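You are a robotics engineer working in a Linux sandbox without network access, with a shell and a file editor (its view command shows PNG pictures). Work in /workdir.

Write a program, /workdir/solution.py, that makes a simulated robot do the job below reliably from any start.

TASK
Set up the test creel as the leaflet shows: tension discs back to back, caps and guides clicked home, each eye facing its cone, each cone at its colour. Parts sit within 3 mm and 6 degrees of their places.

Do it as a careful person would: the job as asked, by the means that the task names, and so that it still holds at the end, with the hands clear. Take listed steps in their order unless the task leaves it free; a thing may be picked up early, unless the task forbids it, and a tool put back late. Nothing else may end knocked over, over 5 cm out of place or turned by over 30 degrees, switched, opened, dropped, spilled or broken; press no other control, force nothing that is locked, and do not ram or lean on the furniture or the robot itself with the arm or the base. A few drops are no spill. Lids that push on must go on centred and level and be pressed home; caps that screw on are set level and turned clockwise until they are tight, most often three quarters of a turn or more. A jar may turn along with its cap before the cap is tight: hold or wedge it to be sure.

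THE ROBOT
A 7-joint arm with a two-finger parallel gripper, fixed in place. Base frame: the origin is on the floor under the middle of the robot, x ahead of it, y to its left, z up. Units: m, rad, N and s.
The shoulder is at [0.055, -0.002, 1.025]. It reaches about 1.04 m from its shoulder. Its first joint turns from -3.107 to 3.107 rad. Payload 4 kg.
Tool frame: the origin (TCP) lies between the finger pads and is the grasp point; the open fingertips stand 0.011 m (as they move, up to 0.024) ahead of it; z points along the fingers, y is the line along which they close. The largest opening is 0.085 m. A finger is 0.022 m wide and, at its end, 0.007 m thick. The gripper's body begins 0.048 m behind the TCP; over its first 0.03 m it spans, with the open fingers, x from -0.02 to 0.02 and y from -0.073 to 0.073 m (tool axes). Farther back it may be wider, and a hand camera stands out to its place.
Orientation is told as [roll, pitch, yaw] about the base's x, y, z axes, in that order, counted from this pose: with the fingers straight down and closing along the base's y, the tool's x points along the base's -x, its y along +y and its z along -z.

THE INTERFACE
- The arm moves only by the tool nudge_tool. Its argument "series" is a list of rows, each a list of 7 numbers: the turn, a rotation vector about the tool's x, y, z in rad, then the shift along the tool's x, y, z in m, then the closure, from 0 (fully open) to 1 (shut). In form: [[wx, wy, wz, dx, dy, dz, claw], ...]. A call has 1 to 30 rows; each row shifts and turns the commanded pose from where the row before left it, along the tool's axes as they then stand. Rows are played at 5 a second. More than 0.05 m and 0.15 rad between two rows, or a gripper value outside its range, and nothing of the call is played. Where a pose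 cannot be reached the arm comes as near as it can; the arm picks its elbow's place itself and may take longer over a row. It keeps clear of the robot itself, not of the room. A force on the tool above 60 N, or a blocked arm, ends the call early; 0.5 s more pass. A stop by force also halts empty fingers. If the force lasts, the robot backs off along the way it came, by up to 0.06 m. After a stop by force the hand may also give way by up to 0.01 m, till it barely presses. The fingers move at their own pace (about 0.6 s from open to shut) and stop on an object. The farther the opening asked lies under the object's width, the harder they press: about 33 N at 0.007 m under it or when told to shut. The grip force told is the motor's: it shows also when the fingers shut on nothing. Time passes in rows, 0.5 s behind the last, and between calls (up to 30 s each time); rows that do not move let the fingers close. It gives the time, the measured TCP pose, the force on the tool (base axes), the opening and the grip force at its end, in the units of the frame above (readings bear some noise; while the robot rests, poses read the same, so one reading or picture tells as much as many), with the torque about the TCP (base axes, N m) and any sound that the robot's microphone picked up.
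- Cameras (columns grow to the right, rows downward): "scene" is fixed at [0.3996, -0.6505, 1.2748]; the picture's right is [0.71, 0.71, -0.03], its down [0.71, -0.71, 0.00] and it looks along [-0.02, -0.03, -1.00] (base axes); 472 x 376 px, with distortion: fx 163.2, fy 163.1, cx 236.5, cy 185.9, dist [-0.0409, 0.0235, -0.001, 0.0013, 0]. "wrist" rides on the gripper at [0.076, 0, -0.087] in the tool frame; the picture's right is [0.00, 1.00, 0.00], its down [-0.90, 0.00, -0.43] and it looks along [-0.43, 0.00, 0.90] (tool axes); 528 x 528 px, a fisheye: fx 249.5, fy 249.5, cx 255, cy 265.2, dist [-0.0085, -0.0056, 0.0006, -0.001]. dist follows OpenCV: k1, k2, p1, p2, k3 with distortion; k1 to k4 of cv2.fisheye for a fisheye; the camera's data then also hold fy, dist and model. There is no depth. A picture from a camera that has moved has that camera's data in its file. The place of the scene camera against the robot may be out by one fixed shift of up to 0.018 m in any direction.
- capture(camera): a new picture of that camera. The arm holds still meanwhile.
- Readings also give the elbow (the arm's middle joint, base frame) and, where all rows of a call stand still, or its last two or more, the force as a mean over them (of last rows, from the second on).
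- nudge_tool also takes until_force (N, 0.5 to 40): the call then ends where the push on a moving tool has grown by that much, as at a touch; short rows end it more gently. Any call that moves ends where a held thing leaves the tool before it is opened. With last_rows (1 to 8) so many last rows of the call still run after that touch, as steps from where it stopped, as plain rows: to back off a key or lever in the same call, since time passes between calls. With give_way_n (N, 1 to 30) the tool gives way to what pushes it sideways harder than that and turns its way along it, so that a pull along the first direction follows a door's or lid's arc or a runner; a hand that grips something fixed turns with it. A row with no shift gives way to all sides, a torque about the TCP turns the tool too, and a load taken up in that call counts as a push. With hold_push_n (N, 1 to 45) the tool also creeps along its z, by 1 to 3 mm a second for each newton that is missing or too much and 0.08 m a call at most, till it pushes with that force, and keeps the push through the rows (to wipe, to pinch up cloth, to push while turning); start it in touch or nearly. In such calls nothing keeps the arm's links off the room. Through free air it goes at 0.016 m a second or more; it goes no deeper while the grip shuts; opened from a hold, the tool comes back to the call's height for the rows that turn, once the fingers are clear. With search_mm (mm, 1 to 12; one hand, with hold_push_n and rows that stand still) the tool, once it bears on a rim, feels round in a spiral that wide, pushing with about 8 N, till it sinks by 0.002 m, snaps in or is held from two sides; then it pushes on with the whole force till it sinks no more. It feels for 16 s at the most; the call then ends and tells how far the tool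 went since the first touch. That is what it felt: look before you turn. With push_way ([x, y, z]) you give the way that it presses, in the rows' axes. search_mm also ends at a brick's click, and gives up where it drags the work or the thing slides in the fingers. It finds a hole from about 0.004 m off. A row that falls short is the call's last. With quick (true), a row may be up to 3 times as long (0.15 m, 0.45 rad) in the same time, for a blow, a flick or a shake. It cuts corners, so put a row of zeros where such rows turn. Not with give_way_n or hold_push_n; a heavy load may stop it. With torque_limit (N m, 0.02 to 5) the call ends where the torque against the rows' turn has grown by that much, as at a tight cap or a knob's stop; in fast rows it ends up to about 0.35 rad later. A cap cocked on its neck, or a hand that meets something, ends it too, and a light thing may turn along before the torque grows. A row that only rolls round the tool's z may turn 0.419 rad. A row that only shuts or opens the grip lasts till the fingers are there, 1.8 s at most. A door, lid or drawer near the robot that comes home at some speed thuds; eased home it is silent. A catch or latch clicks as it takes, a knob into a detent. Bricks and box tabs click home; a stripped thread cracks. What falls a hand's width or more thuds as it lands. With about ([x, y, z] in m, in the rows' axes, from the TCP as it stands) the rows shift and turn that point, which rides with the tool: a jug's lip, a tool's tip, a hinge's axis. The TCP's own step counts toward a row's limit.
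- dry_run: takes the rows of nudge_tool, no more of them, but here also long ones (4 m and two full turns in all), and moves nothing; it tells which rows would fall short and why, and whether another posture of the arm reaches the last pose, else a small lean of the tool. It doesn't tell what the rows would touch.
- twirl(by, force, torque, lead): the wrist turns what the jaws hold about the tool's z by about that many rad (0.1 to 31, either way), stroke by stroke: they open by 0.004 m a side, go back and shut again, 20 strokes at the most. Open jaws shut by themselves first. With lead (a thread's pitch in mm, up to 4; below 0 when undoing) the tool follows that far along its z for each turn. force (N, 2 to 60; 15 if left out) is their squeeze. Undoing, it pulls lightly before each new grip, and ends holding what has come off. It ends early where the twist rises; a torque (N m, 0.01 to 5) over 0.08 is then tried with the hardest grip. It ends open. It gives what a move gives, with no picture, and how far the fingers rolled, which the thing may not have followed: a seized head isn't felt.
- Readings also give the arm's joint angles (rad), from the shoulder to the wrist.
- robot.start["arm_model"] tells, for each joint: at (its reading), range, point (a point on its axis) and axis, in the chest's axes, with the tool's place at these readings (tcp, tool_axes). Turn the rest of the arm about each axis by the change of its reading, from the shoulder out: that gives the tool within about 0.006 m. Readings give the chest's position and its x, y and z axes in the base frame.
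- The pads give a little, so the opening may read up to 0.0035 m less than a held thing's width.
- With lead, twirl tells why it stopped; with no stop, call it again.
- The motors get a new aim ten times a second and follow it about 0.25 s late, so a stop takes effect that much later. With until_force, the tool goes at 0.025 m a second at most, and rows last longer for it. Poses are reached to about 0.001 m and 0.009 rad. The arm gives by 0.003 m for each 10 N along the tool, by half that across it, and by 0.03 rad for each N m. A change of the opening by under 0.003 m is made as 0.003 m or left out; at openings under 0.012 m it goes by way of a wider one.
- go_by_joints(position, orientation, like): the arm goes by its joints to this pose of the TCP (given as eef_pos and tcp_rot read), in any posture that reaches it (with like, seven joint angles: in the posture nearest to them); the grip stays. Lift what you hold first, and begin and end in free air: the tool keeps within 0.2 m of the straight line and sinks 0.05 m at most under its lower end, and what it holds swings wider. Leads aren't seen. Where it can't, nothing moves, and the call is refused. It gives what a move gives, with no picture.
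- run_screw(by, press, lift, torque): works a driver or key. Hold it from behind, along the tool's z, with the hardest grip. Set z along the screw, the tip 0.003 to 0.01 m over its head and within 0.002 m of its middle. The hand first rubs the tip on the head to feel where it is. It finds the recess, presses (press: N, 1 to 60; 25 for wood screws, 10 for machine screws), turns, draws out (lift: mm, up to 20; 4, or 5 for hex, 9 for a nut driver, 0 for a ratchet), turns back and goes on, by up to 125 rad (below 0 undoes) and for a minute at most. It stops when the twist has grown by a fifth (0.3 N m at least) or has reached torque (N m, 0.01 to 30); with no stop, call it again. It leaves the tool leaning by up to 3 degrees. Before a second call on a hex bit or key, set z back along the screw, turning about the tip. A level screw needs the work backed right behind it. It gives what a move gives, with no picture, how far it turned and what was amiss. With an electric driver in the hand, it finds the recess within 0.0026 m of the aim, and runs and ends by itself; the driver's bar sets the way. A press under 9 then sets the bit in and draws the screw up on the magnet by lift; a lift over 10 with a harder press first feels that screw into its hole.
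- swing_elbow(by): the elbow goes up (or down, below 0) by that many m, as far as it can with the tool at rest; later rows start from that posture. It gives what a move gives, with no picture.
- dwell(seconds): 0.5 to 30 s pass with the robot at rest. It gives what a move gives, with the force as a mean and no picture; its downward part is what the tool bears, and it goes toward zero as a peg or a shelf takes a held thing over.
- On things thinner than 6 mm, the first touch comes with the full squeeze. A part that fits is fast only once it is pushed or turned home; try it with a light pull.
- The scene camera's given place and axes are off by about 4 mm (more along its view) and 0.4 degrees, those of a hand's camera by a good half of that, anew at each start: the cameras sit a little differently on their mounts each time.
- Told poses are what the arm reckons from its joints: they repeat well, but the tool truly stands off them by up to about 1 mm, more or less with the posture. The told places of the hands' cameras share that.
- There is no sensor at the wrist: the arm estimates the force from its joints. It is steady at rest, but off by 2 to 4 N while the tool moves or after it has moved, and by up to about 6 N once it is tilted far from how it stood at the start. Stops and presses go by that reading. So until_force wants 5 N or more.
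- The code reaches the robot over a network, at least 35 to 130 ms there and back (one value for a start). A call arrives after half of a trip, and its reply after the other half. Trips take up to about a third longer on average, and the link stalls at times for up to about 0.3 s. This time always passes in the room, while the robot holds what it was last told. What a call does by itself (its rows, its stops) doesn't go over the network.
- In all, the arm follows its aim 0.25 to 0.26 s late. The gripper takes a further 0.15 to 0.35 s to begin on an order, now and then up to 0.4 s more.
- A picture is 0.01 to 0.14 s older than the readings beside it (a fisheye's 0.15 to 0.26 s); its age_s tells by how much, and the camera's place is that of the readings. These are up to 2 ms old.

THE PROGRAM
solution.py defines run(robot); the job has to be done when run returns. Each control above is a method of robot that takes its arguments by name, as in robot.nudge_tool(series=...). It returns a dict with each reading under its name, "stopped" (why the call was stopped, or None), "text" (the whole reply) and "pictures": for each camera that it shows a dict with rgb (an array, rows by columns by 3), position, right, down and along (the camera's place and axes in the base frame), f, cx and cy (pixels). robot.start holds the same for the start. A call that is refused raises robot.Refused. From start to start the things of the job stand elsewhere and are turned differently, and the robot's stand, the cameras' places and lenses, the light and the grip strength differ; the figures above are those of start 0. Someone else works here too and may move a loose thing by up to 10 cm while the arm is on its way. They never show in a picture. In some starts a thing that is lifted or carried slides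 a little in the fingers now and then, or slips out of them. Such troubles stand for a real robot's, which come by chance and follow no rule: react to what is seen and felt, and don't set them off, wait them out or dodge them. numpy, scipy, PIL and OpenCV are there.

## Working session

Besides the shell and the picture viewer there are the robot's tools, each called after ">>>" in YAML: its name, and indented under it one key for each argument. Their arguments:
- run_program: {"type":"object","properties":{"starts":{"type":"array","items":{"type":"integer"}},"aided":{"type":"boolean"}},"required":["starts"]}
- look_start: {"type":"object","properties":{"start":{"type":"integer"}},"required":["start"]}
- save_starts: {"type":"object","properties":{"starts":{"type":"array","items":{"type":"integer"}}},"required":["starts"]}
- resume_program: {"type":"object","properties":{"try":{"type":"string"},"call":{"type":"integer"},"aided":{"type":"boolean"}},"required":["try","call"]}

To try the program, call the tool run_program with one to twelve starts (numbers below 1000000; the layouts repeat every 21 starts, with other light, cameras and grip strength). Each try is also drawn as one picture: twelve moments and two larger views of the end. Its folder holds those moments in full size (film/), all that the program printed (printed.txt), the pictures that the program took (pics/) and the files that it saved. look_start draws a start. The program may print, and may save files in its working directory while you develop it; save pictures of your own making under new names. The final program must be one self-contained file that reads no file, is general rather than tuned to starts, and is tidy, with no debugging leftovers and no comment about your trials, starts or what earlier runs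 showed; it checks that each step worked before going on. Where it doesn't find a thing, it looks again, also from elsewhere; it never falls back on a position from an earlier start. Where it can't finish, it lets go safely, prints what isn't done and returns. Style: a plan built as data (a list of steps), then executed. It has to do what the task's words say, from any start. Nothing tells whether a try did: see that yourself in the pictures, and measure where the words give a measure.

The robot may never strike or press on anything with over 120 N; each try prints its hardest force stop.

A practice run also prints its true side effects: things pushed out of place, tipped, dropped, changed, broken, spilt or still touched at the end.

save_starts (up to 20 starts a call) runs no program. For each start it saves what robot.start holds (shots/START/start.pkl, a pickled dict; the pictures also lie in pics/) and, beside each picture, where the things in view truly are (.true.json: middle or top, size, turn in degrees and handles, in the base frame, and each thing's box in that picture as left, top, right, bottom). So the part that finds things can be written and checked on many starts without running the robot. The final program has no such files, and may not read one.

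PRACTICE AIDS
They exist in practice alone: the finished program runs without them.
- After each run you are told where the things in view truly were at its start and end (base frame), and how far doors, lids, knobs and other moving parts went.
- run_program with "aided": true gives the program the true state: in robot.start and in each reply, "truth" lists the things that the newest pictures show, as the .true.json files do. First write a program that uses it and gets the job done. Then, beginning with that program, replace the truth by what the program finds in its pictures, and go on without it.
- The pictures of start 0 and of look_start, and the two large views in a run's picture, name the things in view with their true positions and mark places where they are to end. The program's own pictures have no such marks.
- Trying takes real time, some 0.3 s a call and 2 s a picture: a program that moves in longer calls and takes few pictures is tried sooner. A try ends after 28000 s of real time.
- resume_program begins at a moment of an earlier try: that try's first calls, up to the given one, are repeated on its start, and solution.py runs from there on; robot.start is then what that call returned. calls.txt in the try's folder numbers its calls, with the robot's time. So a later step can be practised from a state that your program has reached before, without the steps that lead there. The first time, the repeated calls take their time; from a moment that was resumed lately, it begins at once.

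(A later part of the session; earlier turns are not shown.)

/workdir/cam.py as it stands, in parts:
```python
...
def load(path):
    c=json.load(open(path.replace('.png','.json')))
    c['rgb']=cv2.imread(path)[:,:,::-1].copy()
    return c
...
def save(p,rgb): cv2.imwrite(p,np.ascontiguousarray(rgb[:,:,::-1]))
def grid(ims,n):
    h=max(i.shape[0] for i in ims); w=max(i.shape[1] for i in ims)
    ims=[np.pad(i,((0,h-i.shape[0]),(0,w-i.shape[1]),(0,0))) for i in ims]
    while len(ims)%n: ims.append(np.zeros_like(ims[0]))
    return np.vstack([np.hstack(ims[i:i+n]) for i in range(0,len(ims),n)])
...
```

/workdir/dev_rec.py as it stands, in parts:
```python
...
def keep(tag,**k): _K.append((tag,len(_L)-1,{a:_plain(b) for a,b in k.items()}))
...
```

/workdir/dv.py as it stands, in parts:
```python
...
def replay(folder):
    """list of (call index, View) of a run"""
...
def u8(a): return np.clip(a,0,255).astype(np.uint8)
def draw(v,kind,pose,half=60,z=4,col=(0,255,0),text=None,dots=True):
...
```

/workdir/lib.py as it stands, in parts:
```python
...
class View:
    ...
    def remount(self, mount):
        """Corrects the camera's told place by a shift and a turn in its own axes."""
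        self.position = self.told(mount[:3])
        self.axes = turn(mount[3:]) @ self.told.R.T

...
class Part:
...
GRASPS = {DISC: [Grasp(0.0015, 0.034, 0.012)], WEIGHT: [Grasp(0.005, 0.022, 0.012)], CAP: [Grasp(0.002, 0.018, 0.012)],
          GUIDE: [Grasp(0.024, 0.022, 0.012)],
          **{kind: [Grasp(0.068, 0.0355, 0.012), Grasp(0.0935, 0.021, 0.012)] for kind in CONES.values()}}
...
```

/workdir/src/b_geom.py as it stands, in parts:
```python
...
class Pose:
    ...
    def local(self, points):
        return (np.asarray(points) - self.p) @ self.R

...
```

>>> run_program:
  starts: [0,8,9]
  aided: true

```text
start 0: the program ran to its end; ended at 559 s after 365 calls; force stops 0; side effects: none; picture: runs/010_start0/film.png
truly, at the start (base frame, m): tension disc middle [0.649, -0.127, 0.744], turned -124.0 degrees; tension disc middle [0.75, -0.273, 0.744], turned -154.0 degrees; tension weight middle [0.44, -0.236, 0.748], turned -168.0 degrees; pink sample cone middle [0.287, -0.615, 0.792], turned -34.0 degrees; tension disc middle [0.579, -0.137, 0.744], turned -124.0 degrees; tension disc middle [0.6, -0.23, 0.744], turned 33.0 degrees; tension weight middle [0.648, -0.058, 0.748], turned -58.0 degrees; teal sample cone middle [0.333, -0.769, 0.792], turned 169.0 degrees; tension disc middle [0.528, -0.279, 0.744], turned -165.0 degrees; tension disc middle [0.391, -0.309, 0.744], turned -19.0 degrees; tension weight middle [0.485, -0.19, 0.748], turned -97.0 degrees; yellow sample cone middle [0.394, -0.697, 0.792], turned 135.0 degrees; post cap middle [0.143, -0.496, 0.748], turned -50.0 degrees; eye guide middle [0.252, -0.463, 0.774], turned -118.0 degrees; post cap middle [0.109, -0.665, 0.748], turned -179.0 degrees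; eye guide middle [0.223, -0.516, 0.774], turned -118.0 degrees
truly, at the end (base frame, m): tension disc middle [0.398, -0.54, 0.767], turned -169.0 degrees; tension disc middle [0.539, -0.398, 0.776], turned -172.0 degrees; tension weight middle [0.54, -0.398, 0.781], turned 180.0 degrees; pink sample cone middle [0.592, -0.45, 0.806], turned -14.0 degrees; tension disc middle [0.54, -0.398, 0.767], turned -148.0 degrees; tension disc middle [0.47, -0.469, 0.776], turned 8.0 degrees; tension weight middle [0.399, -0.539, 0.781], turned -109.0 degrees; teal sample cone middle [0.522, -0.521, 0.806], turned -169.0 degrees; tension disc middle [0.469, -0.469, 0.767], turned -133.0 degrees; tension disc middle [0.398, -0.54, 0.776], turned -34.0 degrees; tension weight middle [0.469, -0.469, 0.781], turned -121.0 degrees; yellow sample cone middle [0.451, -0.592, 0.806], turned 143.0 degrees; post cap middle [0.398, -0.54, 0.811], turned -53.0 degrees; eye guide middle [0.428, -0.428, 0.78], turned -135.0 degrees; post cap middle [0.469, -0.469, 0.812], turned -123.0 degrees; eye guide middle [0.357, -0.499, 0.78], turned -136.0 degrees
real 506 cpu 32

start 8: the program ran to its end; ended at 699 s after 463 calls; force stops 0; side effects: none; picture: runs/010_start8/film.png
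truly, at the start (base frame, m): tension disc middle [0.677, -0.038, 0.744], turned -135.0 degrees; tension disc middle [0.705, -0.202, 0.744], turned -117.0 degrees; tension weight middle [0.59, 0.015, 0.748], turned -86.0 degrees; pink sample cone middle [0.389, -0.755, 0.792], turned -115.0 degrees; tension disc middle [0.739, -0.145, 0.744], turned -121.0 degrees; tension disc middle [0.615, -0.105, 0.744], turned 89.0 degrees; tension weight middle [0.879, -0.301, 0.748], turned -34.0 degrees; teal sample cone middle [0.14, -0.68, 0.792], turned 40.0 degrees; tension disc middle [0.558, -0.164, 0.744], turned -167.0 degrees; tension disc middle [0.605, -0.273, 0.744], turned -147.0 degrees; tension weight middle [0.669, -0.361, 0.748], turned -93.0 degrees; yellow sample cone middle [0.364, -0.655, 0.792], turned -58.0 degrees; post cap middle [0.23, -0.433, 0.748], turned 75.0 degrees; eye guide middle [0.296, -0.545, 0.774], turned -137.0 degrees; post cap middle [0.122, -0.561, 0.748], turned 91.0 degrees; eye guide middle [0.252, -0.586, 0.774], turned -137.0 degrees
truly, at the end (base frame, m): tension disc middle [0.398, -0.468, 0.767], turned 174.0 degrees; tension disc middle [0.539, -0.327, 0.776], turned -135.0 degrees; pink sample cone middle [0.592, -0.38, 0.806], turned -83.0 degrees; tension disc middle [0.539, -0.327, 0.767], turned -143.0 degrees; tension disc middle [0.469, -0.399, 0.776], turned 56.0 degrees; tension weight middle [0.468, -0.398, 0.781], turned -56.0 degrees; teal sample cone middle [0.14, -0.68, 0.792], turned 40.0 degrees; tension disc middle [0.602, -0.271, 0.744], turned -146.0 degrees; tension weight middle [0.54, -0.327, 0.781], turned -141.0 degrees; yellow sample cone middle [0.451, -0.52, 0.806], turned -49.0 degrees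; post cap middle [0.398, -0.469, 0.811], turned 90.0 degrees; eye guide middle [0.357, -0.428, 0.78], turned -135.0 degrees; post cap middle [0.469, -0.398, 0.812], turned 171.0 degrees; eye guide middle [0.428, -0.357, 0.78], turned -135.0 degrees; post cap middle [0.54, -0.327, 0.811], turned 145.0 degrees; eye guide middle [0.499, -0.286, 0.78], turned -135.0 degrees
right upper disc the arm was stopped on its way: stopped in row 1: the held thing left the tool; the commanded pose is now the measured one []
yellow cone the part does not go on ['snap']
teal cone no teal cone stays where it was seen ['snap']
real 629 cpu 62

start 9: the program ran to its end; ended at 591 s after 394 calls; force stops 0; side effects: none; picture: runs/010_start9/film.png
truly, at the start (base frame, m): tension disc middle [0.398, -0.133, 0.744], turned -136.0 degrees; tension disc middle [0.623, -0.293, 0.744], turned 84.0 degrees; tension weight middle [0.665, -0.231, 0.748], turned -99.0 degrees; pink sample cone middle [0.325, -0.755, 0.792], turned 8.0 degrees; tension disc middle [0.349, -0.184, 0.744], turned -136.0 degrees; tension disc middle [0.5, -0.236, 0.744], turned -164.0 degrees; tension weight middle [0.485, -0.054, 0.748], turned 14.0 degrees; teal sample cone middle [0.196, -0.813, 0.792], turned 82.0 degrees; tension disc middle [0.482, -0.156, 0.744], turned -109.0 degrees; tension disc middle [0.508, -0.324, 0.744], turned -140.0 degrees; tension weight middle [0.571, -0.25, 0.748], turned 72.0 degrees; yellow sample cone middle [0.283, -0.658, 0.792], turned -45.0 degrees; post cap middle [0.133, -0.464, 0.748], turned -172.0 degrees; eye guide middle [0.211, -0.586, 0.774], turned -128.0 degrees; post cap middle [0.095, -0.512, 0.748], turned -141.0 degrees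; eye guide middle [0.174, -0.634, 0.774], turned -128.0 degrees
truly, at the end (base frame, m): tension disc middle [0.433, -0.362, 0.767], turned -159.0 degrees; tension disc middle [0.434, -0.362, 0.776], turned 67.0 degrees; tension weight middle [0.434, -0.363, 0.781], turned -115.0 degrees; pink sample cone middle [0.486, -0.414, 0.806], turned 15.0 degrees; tension disc middle [0.292, -0.504, 0.776], turned 148.0 degrees; tension weight middle [0.485, -0.054, 0.748], turned 14.0 degrees; teal sample cone middle [0.416, -0.486, 0.806], turned 109.0 degrees; tension disc middle [0.292, -0.504, 0.767], turned -154.0 degrees; tension disc middle [0.363, -0.434, 0.776], turned 131.0 degrees; tension weight middle [0.292, -0.504, 0.781], turned -90.0 degrees; yellow sample cone middle [0.345, -0.556, 0.806], turned -36.0 degrees; post cap middle [0.363, -0.433, 0.811], turned -147.0 degrees; eye guide middle [0.392, -0.322, 0.78], turned -134.0 degrees; post cap middle [0.433, -0.363, 0.811], turned -102.0 degrees; eye guide middle [0.251, -0.463, 0.78], turned -133.0 degrees; post cap middle [0.292, -0.504, 0.811], turned -101.0 degrees
middle weight the arm was stopped on its way: stopped in row 8: the held thing left the tool; the commanded pose is now the measured one ['thud']
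real 550 cpu 39
```

```bash
cd /workdir && grep -v "grasp cost" runs/010_start0/notes.txt | cut -c1-130 | sed 's/: the force on the tool.*was//' | awk '/==/{n++} n==0||n==1||n==2||n==7||n>=10'; for s in 8 9; do echo S$s; grep -B5 TROUBLE runs/010_start$s/notes.txt | cut -c1-220; done
```

```text
62 board [478.2 -477.3 754.0] 45.04 [2.1 0.5 1.0 5.3 0.2 1.0] 0.98
62 == left lower disc
64 seen [580.0 -137.3 744.1] 0.73 [-0.2 -0.1 -0.0] 0.53 [0.24 0.53 1.20] tilt 0.00 twist 0.00 bite 1.50
67 grip 34.00 33.10 [0.3 0.3 0.2]
71 in hand [-0.3 0.0 0.1 53.7] 0.89 0.70 0.68 34.00
71 board here [0.1 0.0 -0.8] 0.85
74 thread [-0.0 0.0 0.0] -0.28 [0.9 0.1 0.0]
75 down 0.02 [0.5 -0.6 0.4]
78 seated [0.2 0.7 0.0] 0.00 0.30 elbow 1.21 t 128.20
78 == left upper disc
80 seen [751.1 -272.7 743.6] 0.67 [-0.9 -0.3 -0.0] 0.51 [0.51 0.57 0.23] tilt 0.24 twist 0.00 bite 1.50
85 grip 34.00 33.00 [-0.0 -0.2 -0.9]
89 in hand [-1.4 -0.1 0.4 -76.4] 0.68 0.22 0.42 34.00
89 board here [0.3 0.0 -0.5] 0.96
91 thread [0.3 -0.3 0.1] 0.42 [-0.2 0.2 1.5]
92 down -0.38 [1.6 0.5 1.7]
95 seated [-0.2 0.0 -0.0] -0.00 0.35 elbow 1.25 t 152.70
163 == left weight
165 seen [440.5 -235.7 748.3] 0.71 [0.3 0.0 -0.0] 0.72  tilt 0.00 twist 0.00 bite 5.00
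170 grip 21.60 32.80 [-0.1 0.0 0.3]
174 in hand [-1.1 0.3 1.7 -10.6] 0.72 0.52 0.59 21.60
174 board here [0.1 0.1 -0.7] 0.83
176 thread [-0.0 0.0 0.0] 0.38 [0.0 -1.1 -0.1]
177 down -0.02 [0.3 -0.6 0.0]
180 seated [0.0 -0.4 -0.0] -0.00 0.44 elbow 1.21 t 276.70
214 == left cap
216 seen [97.9 -587.2 748.0] 0.80 [-0.1 0.5 -0.0] 0.76  tilt 0.00 twist 0.00 bite 2.00
219 grip 17.70 33.20 [-0.1 -0.1 -0.3]
223 in hand [-1.1 0.0 1.5 -2.6] 0.85 0.50 0.52 17.70
223 board here [0.1 0.4 -0.3] 0.93
226 thread [-0.0 0.2 0.0] -0.49 [0.2 -0.4 0.1]
227 down 0.41 [0.5 -0.1 1.6]
228 press 25 -7.89 [-3.0 4.0 25.7] [snap] None 17.70
231 seated [-0.3 -0.5 -0.0] 0.00 0.64 elbow 1.22 t 353.60
231 == middle cap
233 seen [109.7 -665.0 748.0] 0.76 [-0.3 0.2 -0.0] 0.76  tilt 0.00 twist -0.17 bite 2.00
236 grip 17.70 33.00 [-0.3 0.5 0.2]
240 in hand [-1.1 0.0 1.2 -7.7] 0.85 0.59 0.63 17.70
240 board here [0.1 0.4 -0.3] 0.92
242 thread [-0.1 0.0 0.0] -0.03 [-1.2 0.6 0.1]
243 down 0.17 [-0.7 0.0 0.0]
244 press 25 -7.13 [1.4 -1.2 0.2] [] stopped in row 13: the force on the tool changed by as much  17.70
247 seated [-0.2 0.9 -0.0] -0.00 0.69 elbow 1.22 t 379.70
247 == right cap
249 seen [143.4 -496.2 748.1] 0.76 [-0.0 0.2 -0.0] 0.78  tilt 0.00 twist 0.35 bite 2.00
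253 grip 17.70 32.70 [-0.5 -0.1 -0.2]
257 in hand [-1.0 0.1 1.6 -9.8] 0.87 0.70 0.73 17.70
257 board here [-0.3 0.2 -0.4] 0.96
260 thread [-0.3 -0.1 0.0] -0.74 [-0.2 -0.4 0.7]
261 down 0.46 [-0.1 0.1 2.0]
262 press 25 -8.74 [-2.3 4.3 23.7] [snap] None 17.70
265 seated [-0.2 0.1 -0.0] 0.00 0.65 elbow 1.21 t 406.60
265 == left guide
267 seen [195.6 -568.8 774.1] 0.65 [-0.2 0.2 -0.0] 0.73  tilt 0.00 twist 0.83 bite 24.00
270 grip 21.90 32.80 [-0.1 0.2 0.2]
274 in hand [-0.2 -0.1 -0.0 -26.4] 0.77 0.40 0.41 21.90
274 board here [0.2 0.1 -0.1] 0.89
276 thread [0.1 0.0 0.0] 0.53 [-0.5 -0.9 -0.2]
277 down 1.43 [0.8 0.7 0.3]
278 press 25 0.23 [0.3 -0.5 1.5] [snap] stopped in row 9: the force on the tool changed by as much a 21.90
281 seated [-0.1 0.1 -0.0] 0.58 0.74 elbow 1.24 t 431.20
281 == middle guide
283 seen [252.1 -462.9 773.8] 0.63 [0.1 0.1 -0.0] 0.71  tilt 0.00 twist 0.68 bite 24.00
288 grip 21.90 33.10 [0.0 0.8 -0.4]
292 in hand [-0.7 0.1 0.4 -10.8] 0.76 0.42 0.42 21.90
292 board here [0.1 0.3 -0.5] 0.89
294 thread [-0.3 0.2 0.0] 0.41 [0.1 -0.8 0.3]
295 down 1.01 [0.2 -0.6 1.6]
296 press 25 1.01 [0.1 -0.1 0.1] [] stopped in row 9: the force on the tool changed by as much a 21.90
297 press 40 -7.49 [-3.5 8.5 34.4] [snap] None 21.90
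300 seated [-0.3 0.2 -0.0] 0.57 0.72 elbow 1.25 t 460.70
300 == right guide
302 seen [224.0 -515.9 774.3] 0.62 [0.0 0.3 -0.0] 0.72  tilt 0.00 twist 0.74 bite 24.00
306 grip 21.90 32.60 [-0.2 -0.3 0.4]
310 in hand [-1.5 -0.0 1.4 -8.8] 0.70 0.39 0.42 21.90
310 board here [-0.3 -0.0 0.1] 0.89
312 thread [0.1 0.4 0.0] -0.17 [0.0 0.4 1.4]
313 down 1.83 [-0.9 1.0 3.7]
314 press 25 0.43 [-0.2 -0.3 1.2] [snap] stopped in row 10: the force on the tool changed by as much  21.90
317 seated [-0.1 0.2 -0.0] -1.12 0.69 elbow 1.24 t 484.80
317 == yellow cone
319 seen [394.8 -697.7 792.0] 0.61 [-0.5 0.3 -0.0] 0.46  tilt 0.32 twist 0.00 bite 68.00
322 grip 35.20 32.80 [0.6 0.0 0.3]
326 in hand [0.3 -0.1 -0.6 2.9] 0.86 0.48 0.49 35.20
326 board here [0.1 0.0 -0.1] 0.50
328 thread [0.2 -0.2 0.1] -0.17 [-0.2 0.2 1.4]
329 down 0.33 [-0.6 1.7 0.2]
332 seated [0.0 -0.1 -0.0] 0.00 0.47 elbow 1.24 t 508.10
332 == teal cone
334 seen [333.8 -769.6 791.7] 0.51 [-0.5 0.7 -0.0] 0.49  tilt 0.48 twist 0.00 bite 68.00
339 grip 34.80 32.50 [-0.2 -0.2 0.2]
343 in hand [0.2 -0.0 0.0 8.2] 0.84 0.45 0.45 34.80
343 board here [0.7 1.4 0.6] 0.35
345 thread [0.5 0.0 0.3] -0.22 [-0.8 1.0 0.2]
346 down 0.38 [0.0 0.6 0.9]
349 seated [0.4 -0.1 -0.0] 0.00 0.30 elbow 1.28 t 534.20
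349 == pink cone
351 seen [287.6 -615.2 792.5] 0.61 [-0.2 0.2 -0.0] 0.61  tilt 0.16 twist 0.00 bite 68.00
355 grip 33.70 32.80 [-0.7 0.0 -0.2]
359 in hand [-0.6 -0.0 1.5 15.6] 0.83 0.56 0.58 33.70
359 board here [-0.2 0.4 0.1] 0.55
361 thread [0.2 0.2 0.0] -0.30 [0.5 0.0 0.5]
362 down 0.70 [0.1 0.6 2.3]
365 seated [0.2 -0.1 0.0] 0.00 0.65 elbow 1.22 t 559.20
S8
147 seated [-0.5 -0.7 -0.0] -0.00 0.22 elbow 1.27 t 230.50
147 == right upper disc
147 grasp cost 0.39
149 seen [605.1 -271.3 744.3] 0.57 [-0.4 -0.4 -0.0] 0.44 [0.44 0.36 -0.21] tilt 0.00 twist 0.87 bite 1.50
152 grip 33.50 29.70 [-0.2 -0.4 0.1]
155 TROUBLE the arm was stopped on its way: stopped in row 1: the held thing left the tool; the commanded pose is now the measured one [605.0 -271.8 788.0]
--
337 grip 34.60 30.40 [-0.7 0.1 -0.4]
341 in hand [-0.3 0.0 0.9 10.5] 0.78 0.55 0.55 34.60
341 board here [-0.2 0.5 -0.4] 0.71
345 thread [-0.4 -0.1 -0.1] -0.05 [-1.8 -0.6 0.2]
346 down 16.65 [-1.8 0.6 1.5]
346 TROUBLE the part does not go on [449.5 -517.8 864.3]
--
408 seen [140.0 -679.4 792.9] 0.41 [-0.2 -0.0 -0.0] 0.33  tilt 0.08 twist 0.00 bite 68.00
416 grasp cost 0.48
418 seen [139.9 -679.5 793.0] 0.41 [-0.0 0.4 -0.0] 0.33  tilt 0.08 twist 0.00 bite 68.00
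426 grasp cost 0.48
428 seen [140.0 -679.5 793.0] 0.41 [0.1 0.3 -0.0] 0.33  tilt 0.08 twist 0.00 bite 68.00
436 TROUBLE no teal cone stays where it was seen [39.4 -595.4 936.9]
S9
193 == middle weight
193 grasp cost 0.00
195 seen [570.5 -248.7 749.0] 0.67 [-0.2 0.0 -0.0] 0.72  tilt 0.00 twist 0.00 bite 5.00
199 grip 21.60 35.00 [0.3 0.0 0.4]
202 HEARD thud
202 TROUBLE the arm was stopped on its way: stopped in row 8: the held thing left the tool; the commanded pose is now the measured one [533.6 -281.1 905.8]
```

View /workdir/runs/010_start0/film.png

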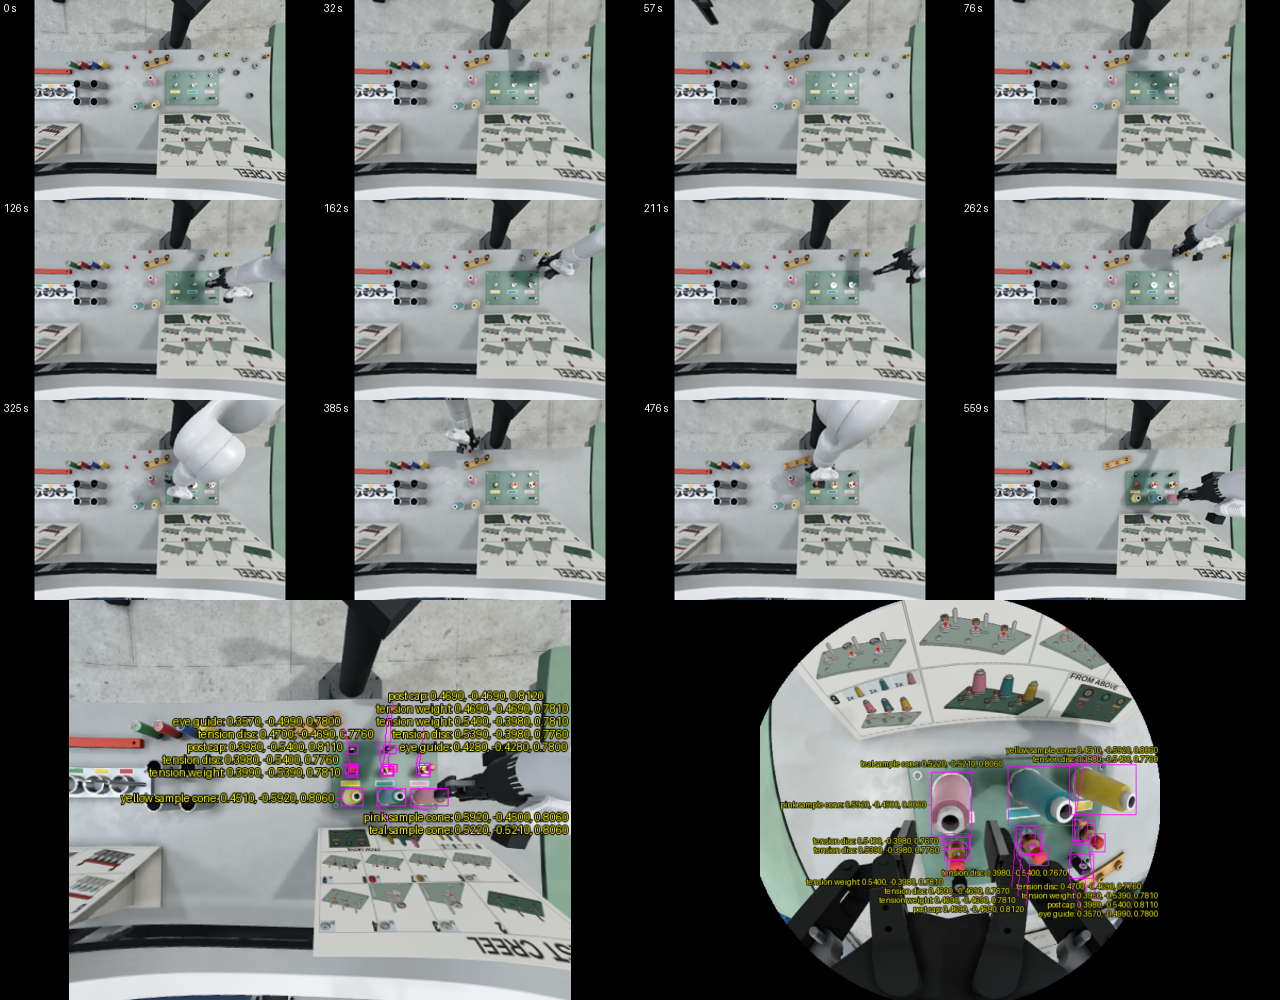

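```bash
cd /workdir && cat >> dv.py <<'E'
KINDS={k.name:k for k in GRASPS}
def part(t): return Part(KINDS[t[0]],Pose(t[1],t[2]),t[3])
def loadrun(folder):
    log,vs=replay(folder); K=pickle.load(open(folder+'/keep.pkl','rb'))
    S=K[0][2]
    for v in vs: v.remount(S['mount'])
    return log,{v.call:v for v in vs},K,Pose(*S['board'])
def near_truth(log,i,p,name=''):
    T=[t for t in log[i][2].get('truth',[]) if name in t['name']] if not isinstance(log[i][2].get('truth'),dict) else [t for t in log[i][2]['truth']['things'] if name in t['name']]
    return min(T,key=lambda t:np.linalg.norm(t['centre']-p),default=None)
np.set_printoptions(precision=1,suppress=True,linewidth=200)
E
python3 - <<'E'
from dv import *
for s in (8,9):
  log,V,K,B=loadrun(f'runs/010_start{s}')
  for tag,i,d in K:
    if tag=='inhand':
        h=part(d['part']); v=V[i]; t=near_truth(log,i,v.tool(h.middle),h.kind.name.split()[-1])
        print(i,h.kind.name[-6:],(v.tool.local(t['centre'])-h.middle)*1e3,t['tilt'],end=' | ')
  print()
print(log[202][2]['text'][:400])
for i in (203,206,210): print([(t['centre'],t['tilt']) for t in log[i][2].get('truth',[]) if 'weight' in t['name']])
E
grep -h "press\|== .*cap\|== .*guide" runs/010_start[89]/notes.txt | sed 's/: the force on the tool.*much//'
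```

```text
71 n disc [0.4 1.1 0.5] 180 | 86 n disc [0.7 1.5 0.5] 0 | 105 n disc [ 0.4  0.9 -0.5] 180 | 122 n disc [0.6 0.8 0.6] 180 | 139 n disc [ 1.6  0.8 -1. ] 0 | 176 weight [1.2 0.5 0.6] 0 | 193 weight [-0.2  0.5  1. ] 1 | 211 weight [0.9 0.3 0.3] 0 | 229 st cap [-198.1  260.9   79. ] 0 | 246 st cap [1.1 0.7 1.1] 0 | 264 st cap [ 1.7  0.8 -0.2] 0 | 283  guide [ 21.6 327.9  42.3] 0 | 303  guide [1.1 1.2 0.4] 0 | 321  guide [ 2.2  0.5 -0.2] 0 | 341 w cone [0.4 0.6 0.9] 0 | 457 k cone [1.3 1.5 1.1] 0 | 
73 n disc [-0.1 -0.   0.5] 180 | 88 n disc [0.4 0.5 0.5] 0 | 106 n disc [-0.1 -0.3 -1.6] 180 | 218 == left cap
233 press 25 -8.36 [-4.5 0.4 23.8] [snap] None 17.60
236 == middle cap
252 press 25 -5.83 [-1.9 -2.0 -0.9] [] stopped in row 13  17.30
255 == right cap
270 press 25 -2.77 [-1.1 -2.1 -0.7] [] stopped in row 11  17.60
271 press 40 -7.67 [-3.5 3.6 26.7] [snap] None 17.60
274 == left guide
289 press 25 -0.77 [-0.4 3.2 1.9] [snap] stopped in row 9 a 22.00
292 == middle guide
308 press 25 0.88 [-0.7 -1.2 0.0] [] stopped in row 8 a 22.00
309 press 40 -10.32 [-4.9 3.6 26.2] [snap] None 22.00
312 == right guide
327 press 25 -0.56 [-3.7 1.9 1.6] [snap] stopped in row 9 a 22.00
231 == left cap
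244 press 25 -11.40 [-1.1 3.2 24.2] [snap] None 17.60
247 == middle cap
260 press 25 -11.29 [-1.5 2.1 23.0] [snap] None 17.60
263 == right cap
277 press 25 -5.60 [-0.7 0.5 -1.2] [snap] stopped in row 12  17.60
280 == left guide
293 press 25 1.13 [-2.2 0.6 1.7] [] stopped in row 8 a 22.10
294 press 40 -8.77 [-5.1 5.1 36.3] [snap] None 22.10
297 == middle guide
312 press 25 0.60 [-2.2 0.6 1.2] [] stopped in row 8 a 22.10
313 press 40 -9.50 [-3.7 4.2 30.7] [snap] None 22.10
316 == right guide
331 press 25 -1.08 [-3.1 2.2 1.1] [snap] stopped in row 8 a 22.40Traceback (most recent call last):
  File "<stdin>", line 7, in <module>
TypeError: 'NoneType' object is not subscriptable
```

```bash
cd /workdir && python3 - <<'E'
from dv import *
log,V,K,B=loadrun(f'runs/010_start9')
print(log[202][2]['text'][:300])
for i in (200,203,206,210,212): print([(t['centre'],t['tilt']) for t in log[i][2].get('truth',[]) if 'weight' in t['name']])
ims=[u8(V[i].rgb) for i in sorted(V) if 203<=i<=210][:3]
cam.save('v/a.png',cam.grid(ims,3))
E
grep -A8 TROUBLE runs/010_start9/notes.txt | cut -c1-150
```

```text
time_s: 305.8
eef_pos: [0.5345, -0.281, 0.9058]
tcp_rot: [0.002, 0.001, 2.608]
ft_force: [1.0, -1.1, -1.6]
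wrist_torque: [-0.22, 0.18, -0.14]
width: 0.0
finger_force: 26.8
joint angles: [0.002, 0.895, 1.11, 1.353, -0.794, 1.365, 0.569]
elbow: [0.3919, -0.0079, 1.2841]
joints allow a turn about the t
[]
[]
[]
[]
[]
202 TROUBLE the arm was stopped on its way: stopped in row 8: the held thing left the tool; the commanded pose is now the measured one [533.6 -281.1 9
212 == right weight
212 grasp cost 0.13
214 seen [515.2 -300.0 749.4] 0.70 [-0.4 -0.6 -0.0] 0.72  tilt 0.00 twist 0.35 bite 5.00
219 grip 22.10 34.90 [-0.3 0.7 -0.5]
223 in hand [-1.1 0.2 1.2 -58.5] 0.77 0.53 0.56 22.10
223 board here [0.1 0.3 -0.9] 0.94
227 thread [0.1 -0.1 0.0] -0.22 [-0.3 0.8 -2.1]
228 down -0.42 [-0.3 -0.2 -0.7]
```

View /workdir/v/a.png

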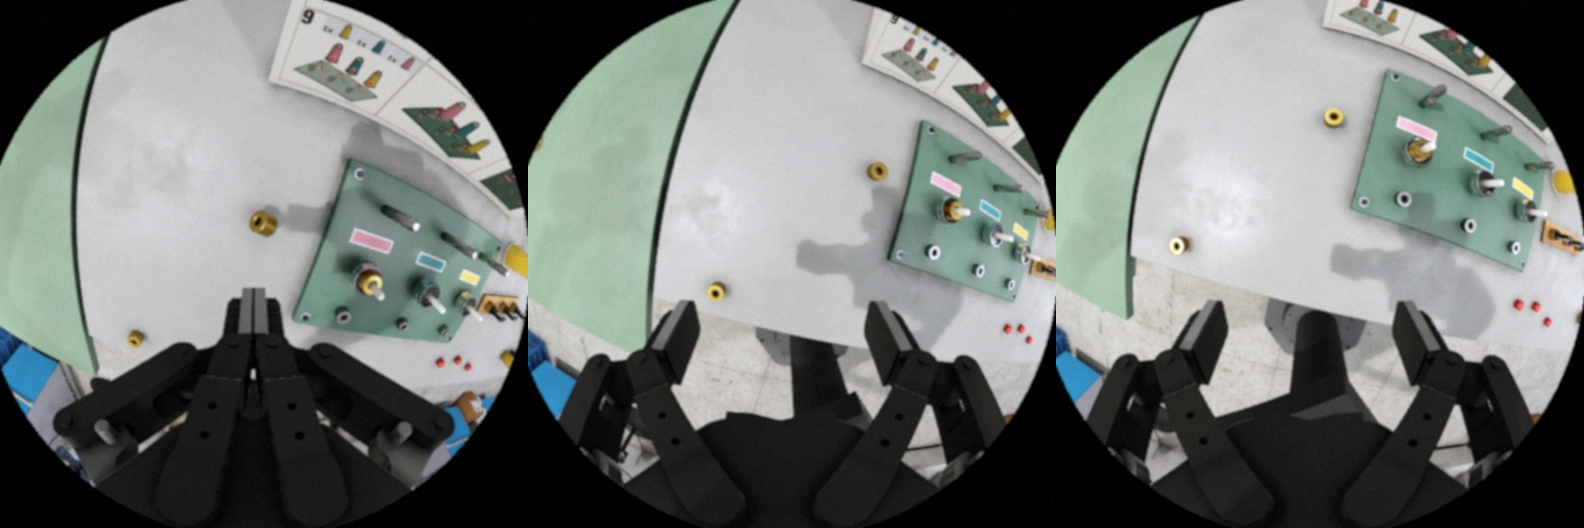

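```bash
cd /workdir && for s in 8 9; do grep -h "in hand" runs/010_start$s/notes.txt | cut -d' ' -f1,4-10 | tr '\n' '|'; echo; done; python3 - <<'E'
from dv import *
st=pickle.load(open('shots/0/start.pkl','rb')); print({k:np.round(v,3).tolist() for k,v in st['arm_model'].items()})
ims=[]
for s in (0,8,9):
  log,V,K,B=loadrun(f'runs/010_start{s}')
  H=[(V[i],part(d['part'])) for tag,i,d in K if tag=='inhand']
  seen=set()
  for v,h in H:
    key=(h.kind.name[-4:],(v.tool@h.pose).R[2,2]>0)
    if key in seen: continue
    seen.add(key); hh=70 if 'cone' in key[0] else 40
    ims.append(draw(v,h.kind,v.tool@h.pose,hh,155/hh))
cam.save('v/a.png',cam.grid(ims,6))
E
```

```text
71 [-0.7 0.2 0.4 80.8] 0.80 0.46 0.54|86 [-1.2 0.2 1.7 -38.9] 0.68 0.29 0.38|105 [-2.1 0.2 2.0 -31.9] 0.71 0.22 0.42|122 [-1.6 0.1 1.8 65.3] 0.85 0.32 0.43|139 [-0.4 0.2 0.4 -40.9] 0.70 0.35 0.38|176 [-0.8 0.3 2.1 52.3] 0.82 0.46 0.42|193 [-0.7 0.3 0.8 18.0] 0.80 0.67 0.72|211 [-1.4 0.2 1.6 -38.4] 0.83 0.60 0.67|229 [-0.8 0.3 1.0 -17.6] 0.85 0.56 0.64|246 [-1.2 0.2 2.2 -1.9] 0.83 0.48 0.49|264 [-0.6 0.2 0.8 -23.1] 0.75 0.71 0.71|283 [-0.1 0.0 0.0 -23.4] 0.88 0.59 0.62|303 [0.3 0.3 -0.3 -19.3] 0.69 0.35 0.38|321 [0.3 0.2 0.1 -1.7] 0.79 0.36 0.39|341 [-0.3 0.0 0.9 10.5] 0.78 0.55 0.55|457 [0.8 0.4 0.5 5.2] 0.70 0.42 0.48|
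73 [-2.7 -0.2 2.4 -65.5] 0.68 0.29 0.48|88 [-1.4 -0.1 2.3 -24.6] 0.67 0.35 0.37|106 [-1.9 -0.1 -0.8 -74.5] 0.62 0.00 0.40|133 [-1.2 0.2 0.4 -58.3] 0.76 0.32 0.46|150 [-0.8 0.0 0.8 43.6] 0.58 0.27 0.33|169 [-1.2 0.1 1.9 -31.4] 0.61 0.32 0.33|187 [-1.8 -0.1 3.9 11.4] 0.75 0.50 0.57|223 [-1.1 0.2 1.2 -58.5] 0.77 0.53 0.56|240 [1.3 0.3 -1.1 -60.0] 0.63 0.15 0.34|256 [-2.8 0.1 4.5 -18.7] 0.69 0.43 0.49|273 [-2.0 0.0 3.5 -1.0] 0.64 0.52 0.64|289 [-2.6 -0.1 3.7 7.2] 0.56 0.38 0.42|306 [-0.6 -0.0 1.7 8.8] 0.64 0.39 0.40|327 [-0.5 0.1 0.8 -15.3] 0.54 0.40 0.41|345 [-0.4 0.3 1.0 14.9] 0.61 0.54 0.55|370 [1.0 0.2 -1.2 0.8] 0.53 0.38 0.38|388 [0.4 0.5 -0.0 3.7] 0.53 0.45 0.48|Traceback (most recent call last):
  File "<stdin>", line 2, in <module>
    return _wrapfunc(a, 'round', decimals=decimals, out=out)
    return _wrapit(obj, method, *args, **kwds)
    result = getattr(arr, method)(*args, **kwds)
numpy._core._exceptions._UFuncOutputCastingError: Cannot cast ufunc 'multiply' output from dtype('float64') to dtype('bool') with casting rule 'same_kind'
```

View /workdir/v/a.png

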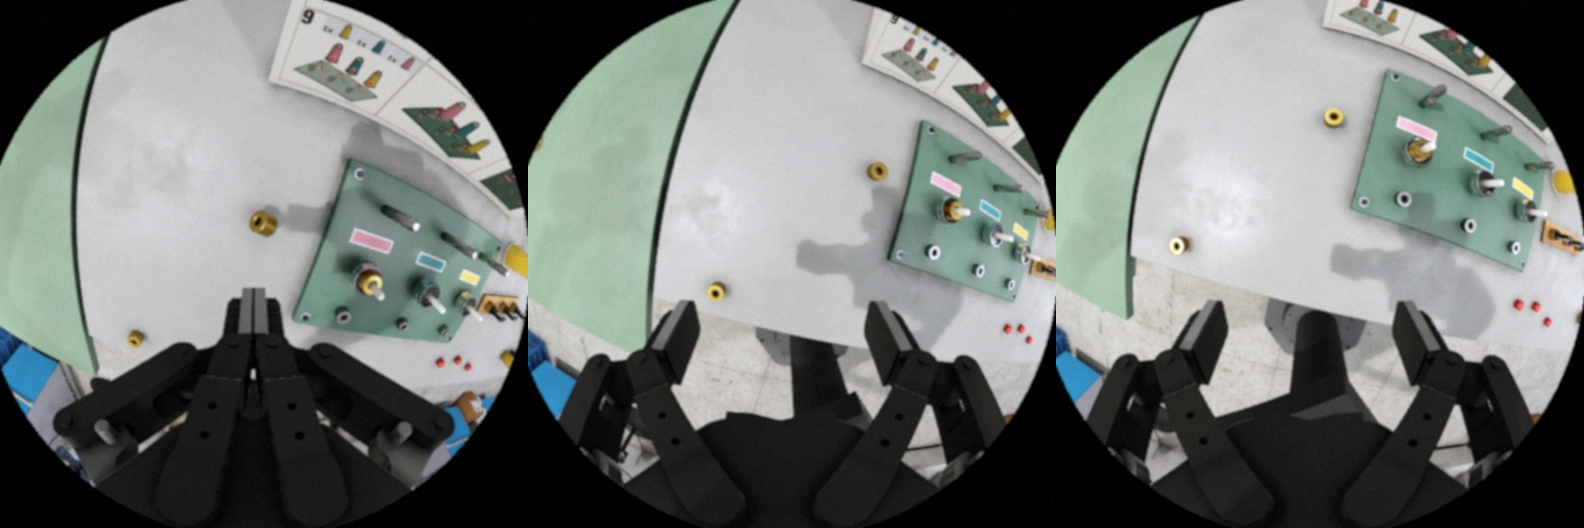

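```bash
cd /workdir && python3 - <<'E'
from dv import *
st=pickle.load(open('shots/0/start.pkl','rb')); print({k:np.round(np.array(v,float),3).tolist() for k,v in st['arm_model'].items()})
ims=[]
for s in (0,9):
  log,V,K,B=loadrun(f'runs/010_start{s}')
  H=[(V[i],part(d['part'])) for tag,i,d in K if tag=='inhand']
  seen=set()
  for v,h in H:
    key=(h.kind.name[-4:],(v.tool@h.pose).R[2,2]>0)
    if key in seen: continue
    seen.add(key); hh=70 if 'cone' in key[0] else 40
    ims.append(draw(v,h.kind,v.tool@h.pose,hh,155/hh))
H=[(V[i],part(d['part'])) for tag,i,d in K if tag in('inhand','gripped')]
for k,(v,h) in enumerate(H):
    if v.call in (106,240,256):
        for u in (H[k-1][0],v): ims.append(draw(u,h.kind,u.tool@h.pose,40,155/40))
cam.save('v/a.png',cam.grid(ims,6))
E
```

```text
{'at': [-1.199, 0.09, 0.028, 1.565, -0.002, 1.486, -1.913], 'range': [[-3.054, 3.054], [-2.199, 2.199], [-3.054, 3.054], [0.035, 2.531], [-3.054, 3.054], [-2.042, 2.042], [-3.054, 3.054]], 'point': [[0.06, 0.0, -0.128], [0.055, -0.002, 0.0], [0.056, -0.022, 0.21], [0.069, -0.037, 0.419], [0.145, -0.231, 0.401], [0.18, -0.33, 0.392], [0.18, -0.33, 0.225]], 'axis': [[0.0, 0.0, 1.0], [0.932, 0.363, 0.0], [-0.033, 0.084, -0.996], [0.942, 0.337, -0.002], [-0.335, 0.938, 0.084], [0.942, 0.336, 0.0], [-0.0, 0.0, 1.0]], 'slides': [0.0, 0.0, 0.0, 0.0, 0.0, 0.0, 0.0], 'tcp': [0.181, -0.33, 0.083], 'tool_axes': [[-1.0, -0.001, -0.0], [-0.001, 1.0, -0.0], [0.0, -0.0, -1.0]]}
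```

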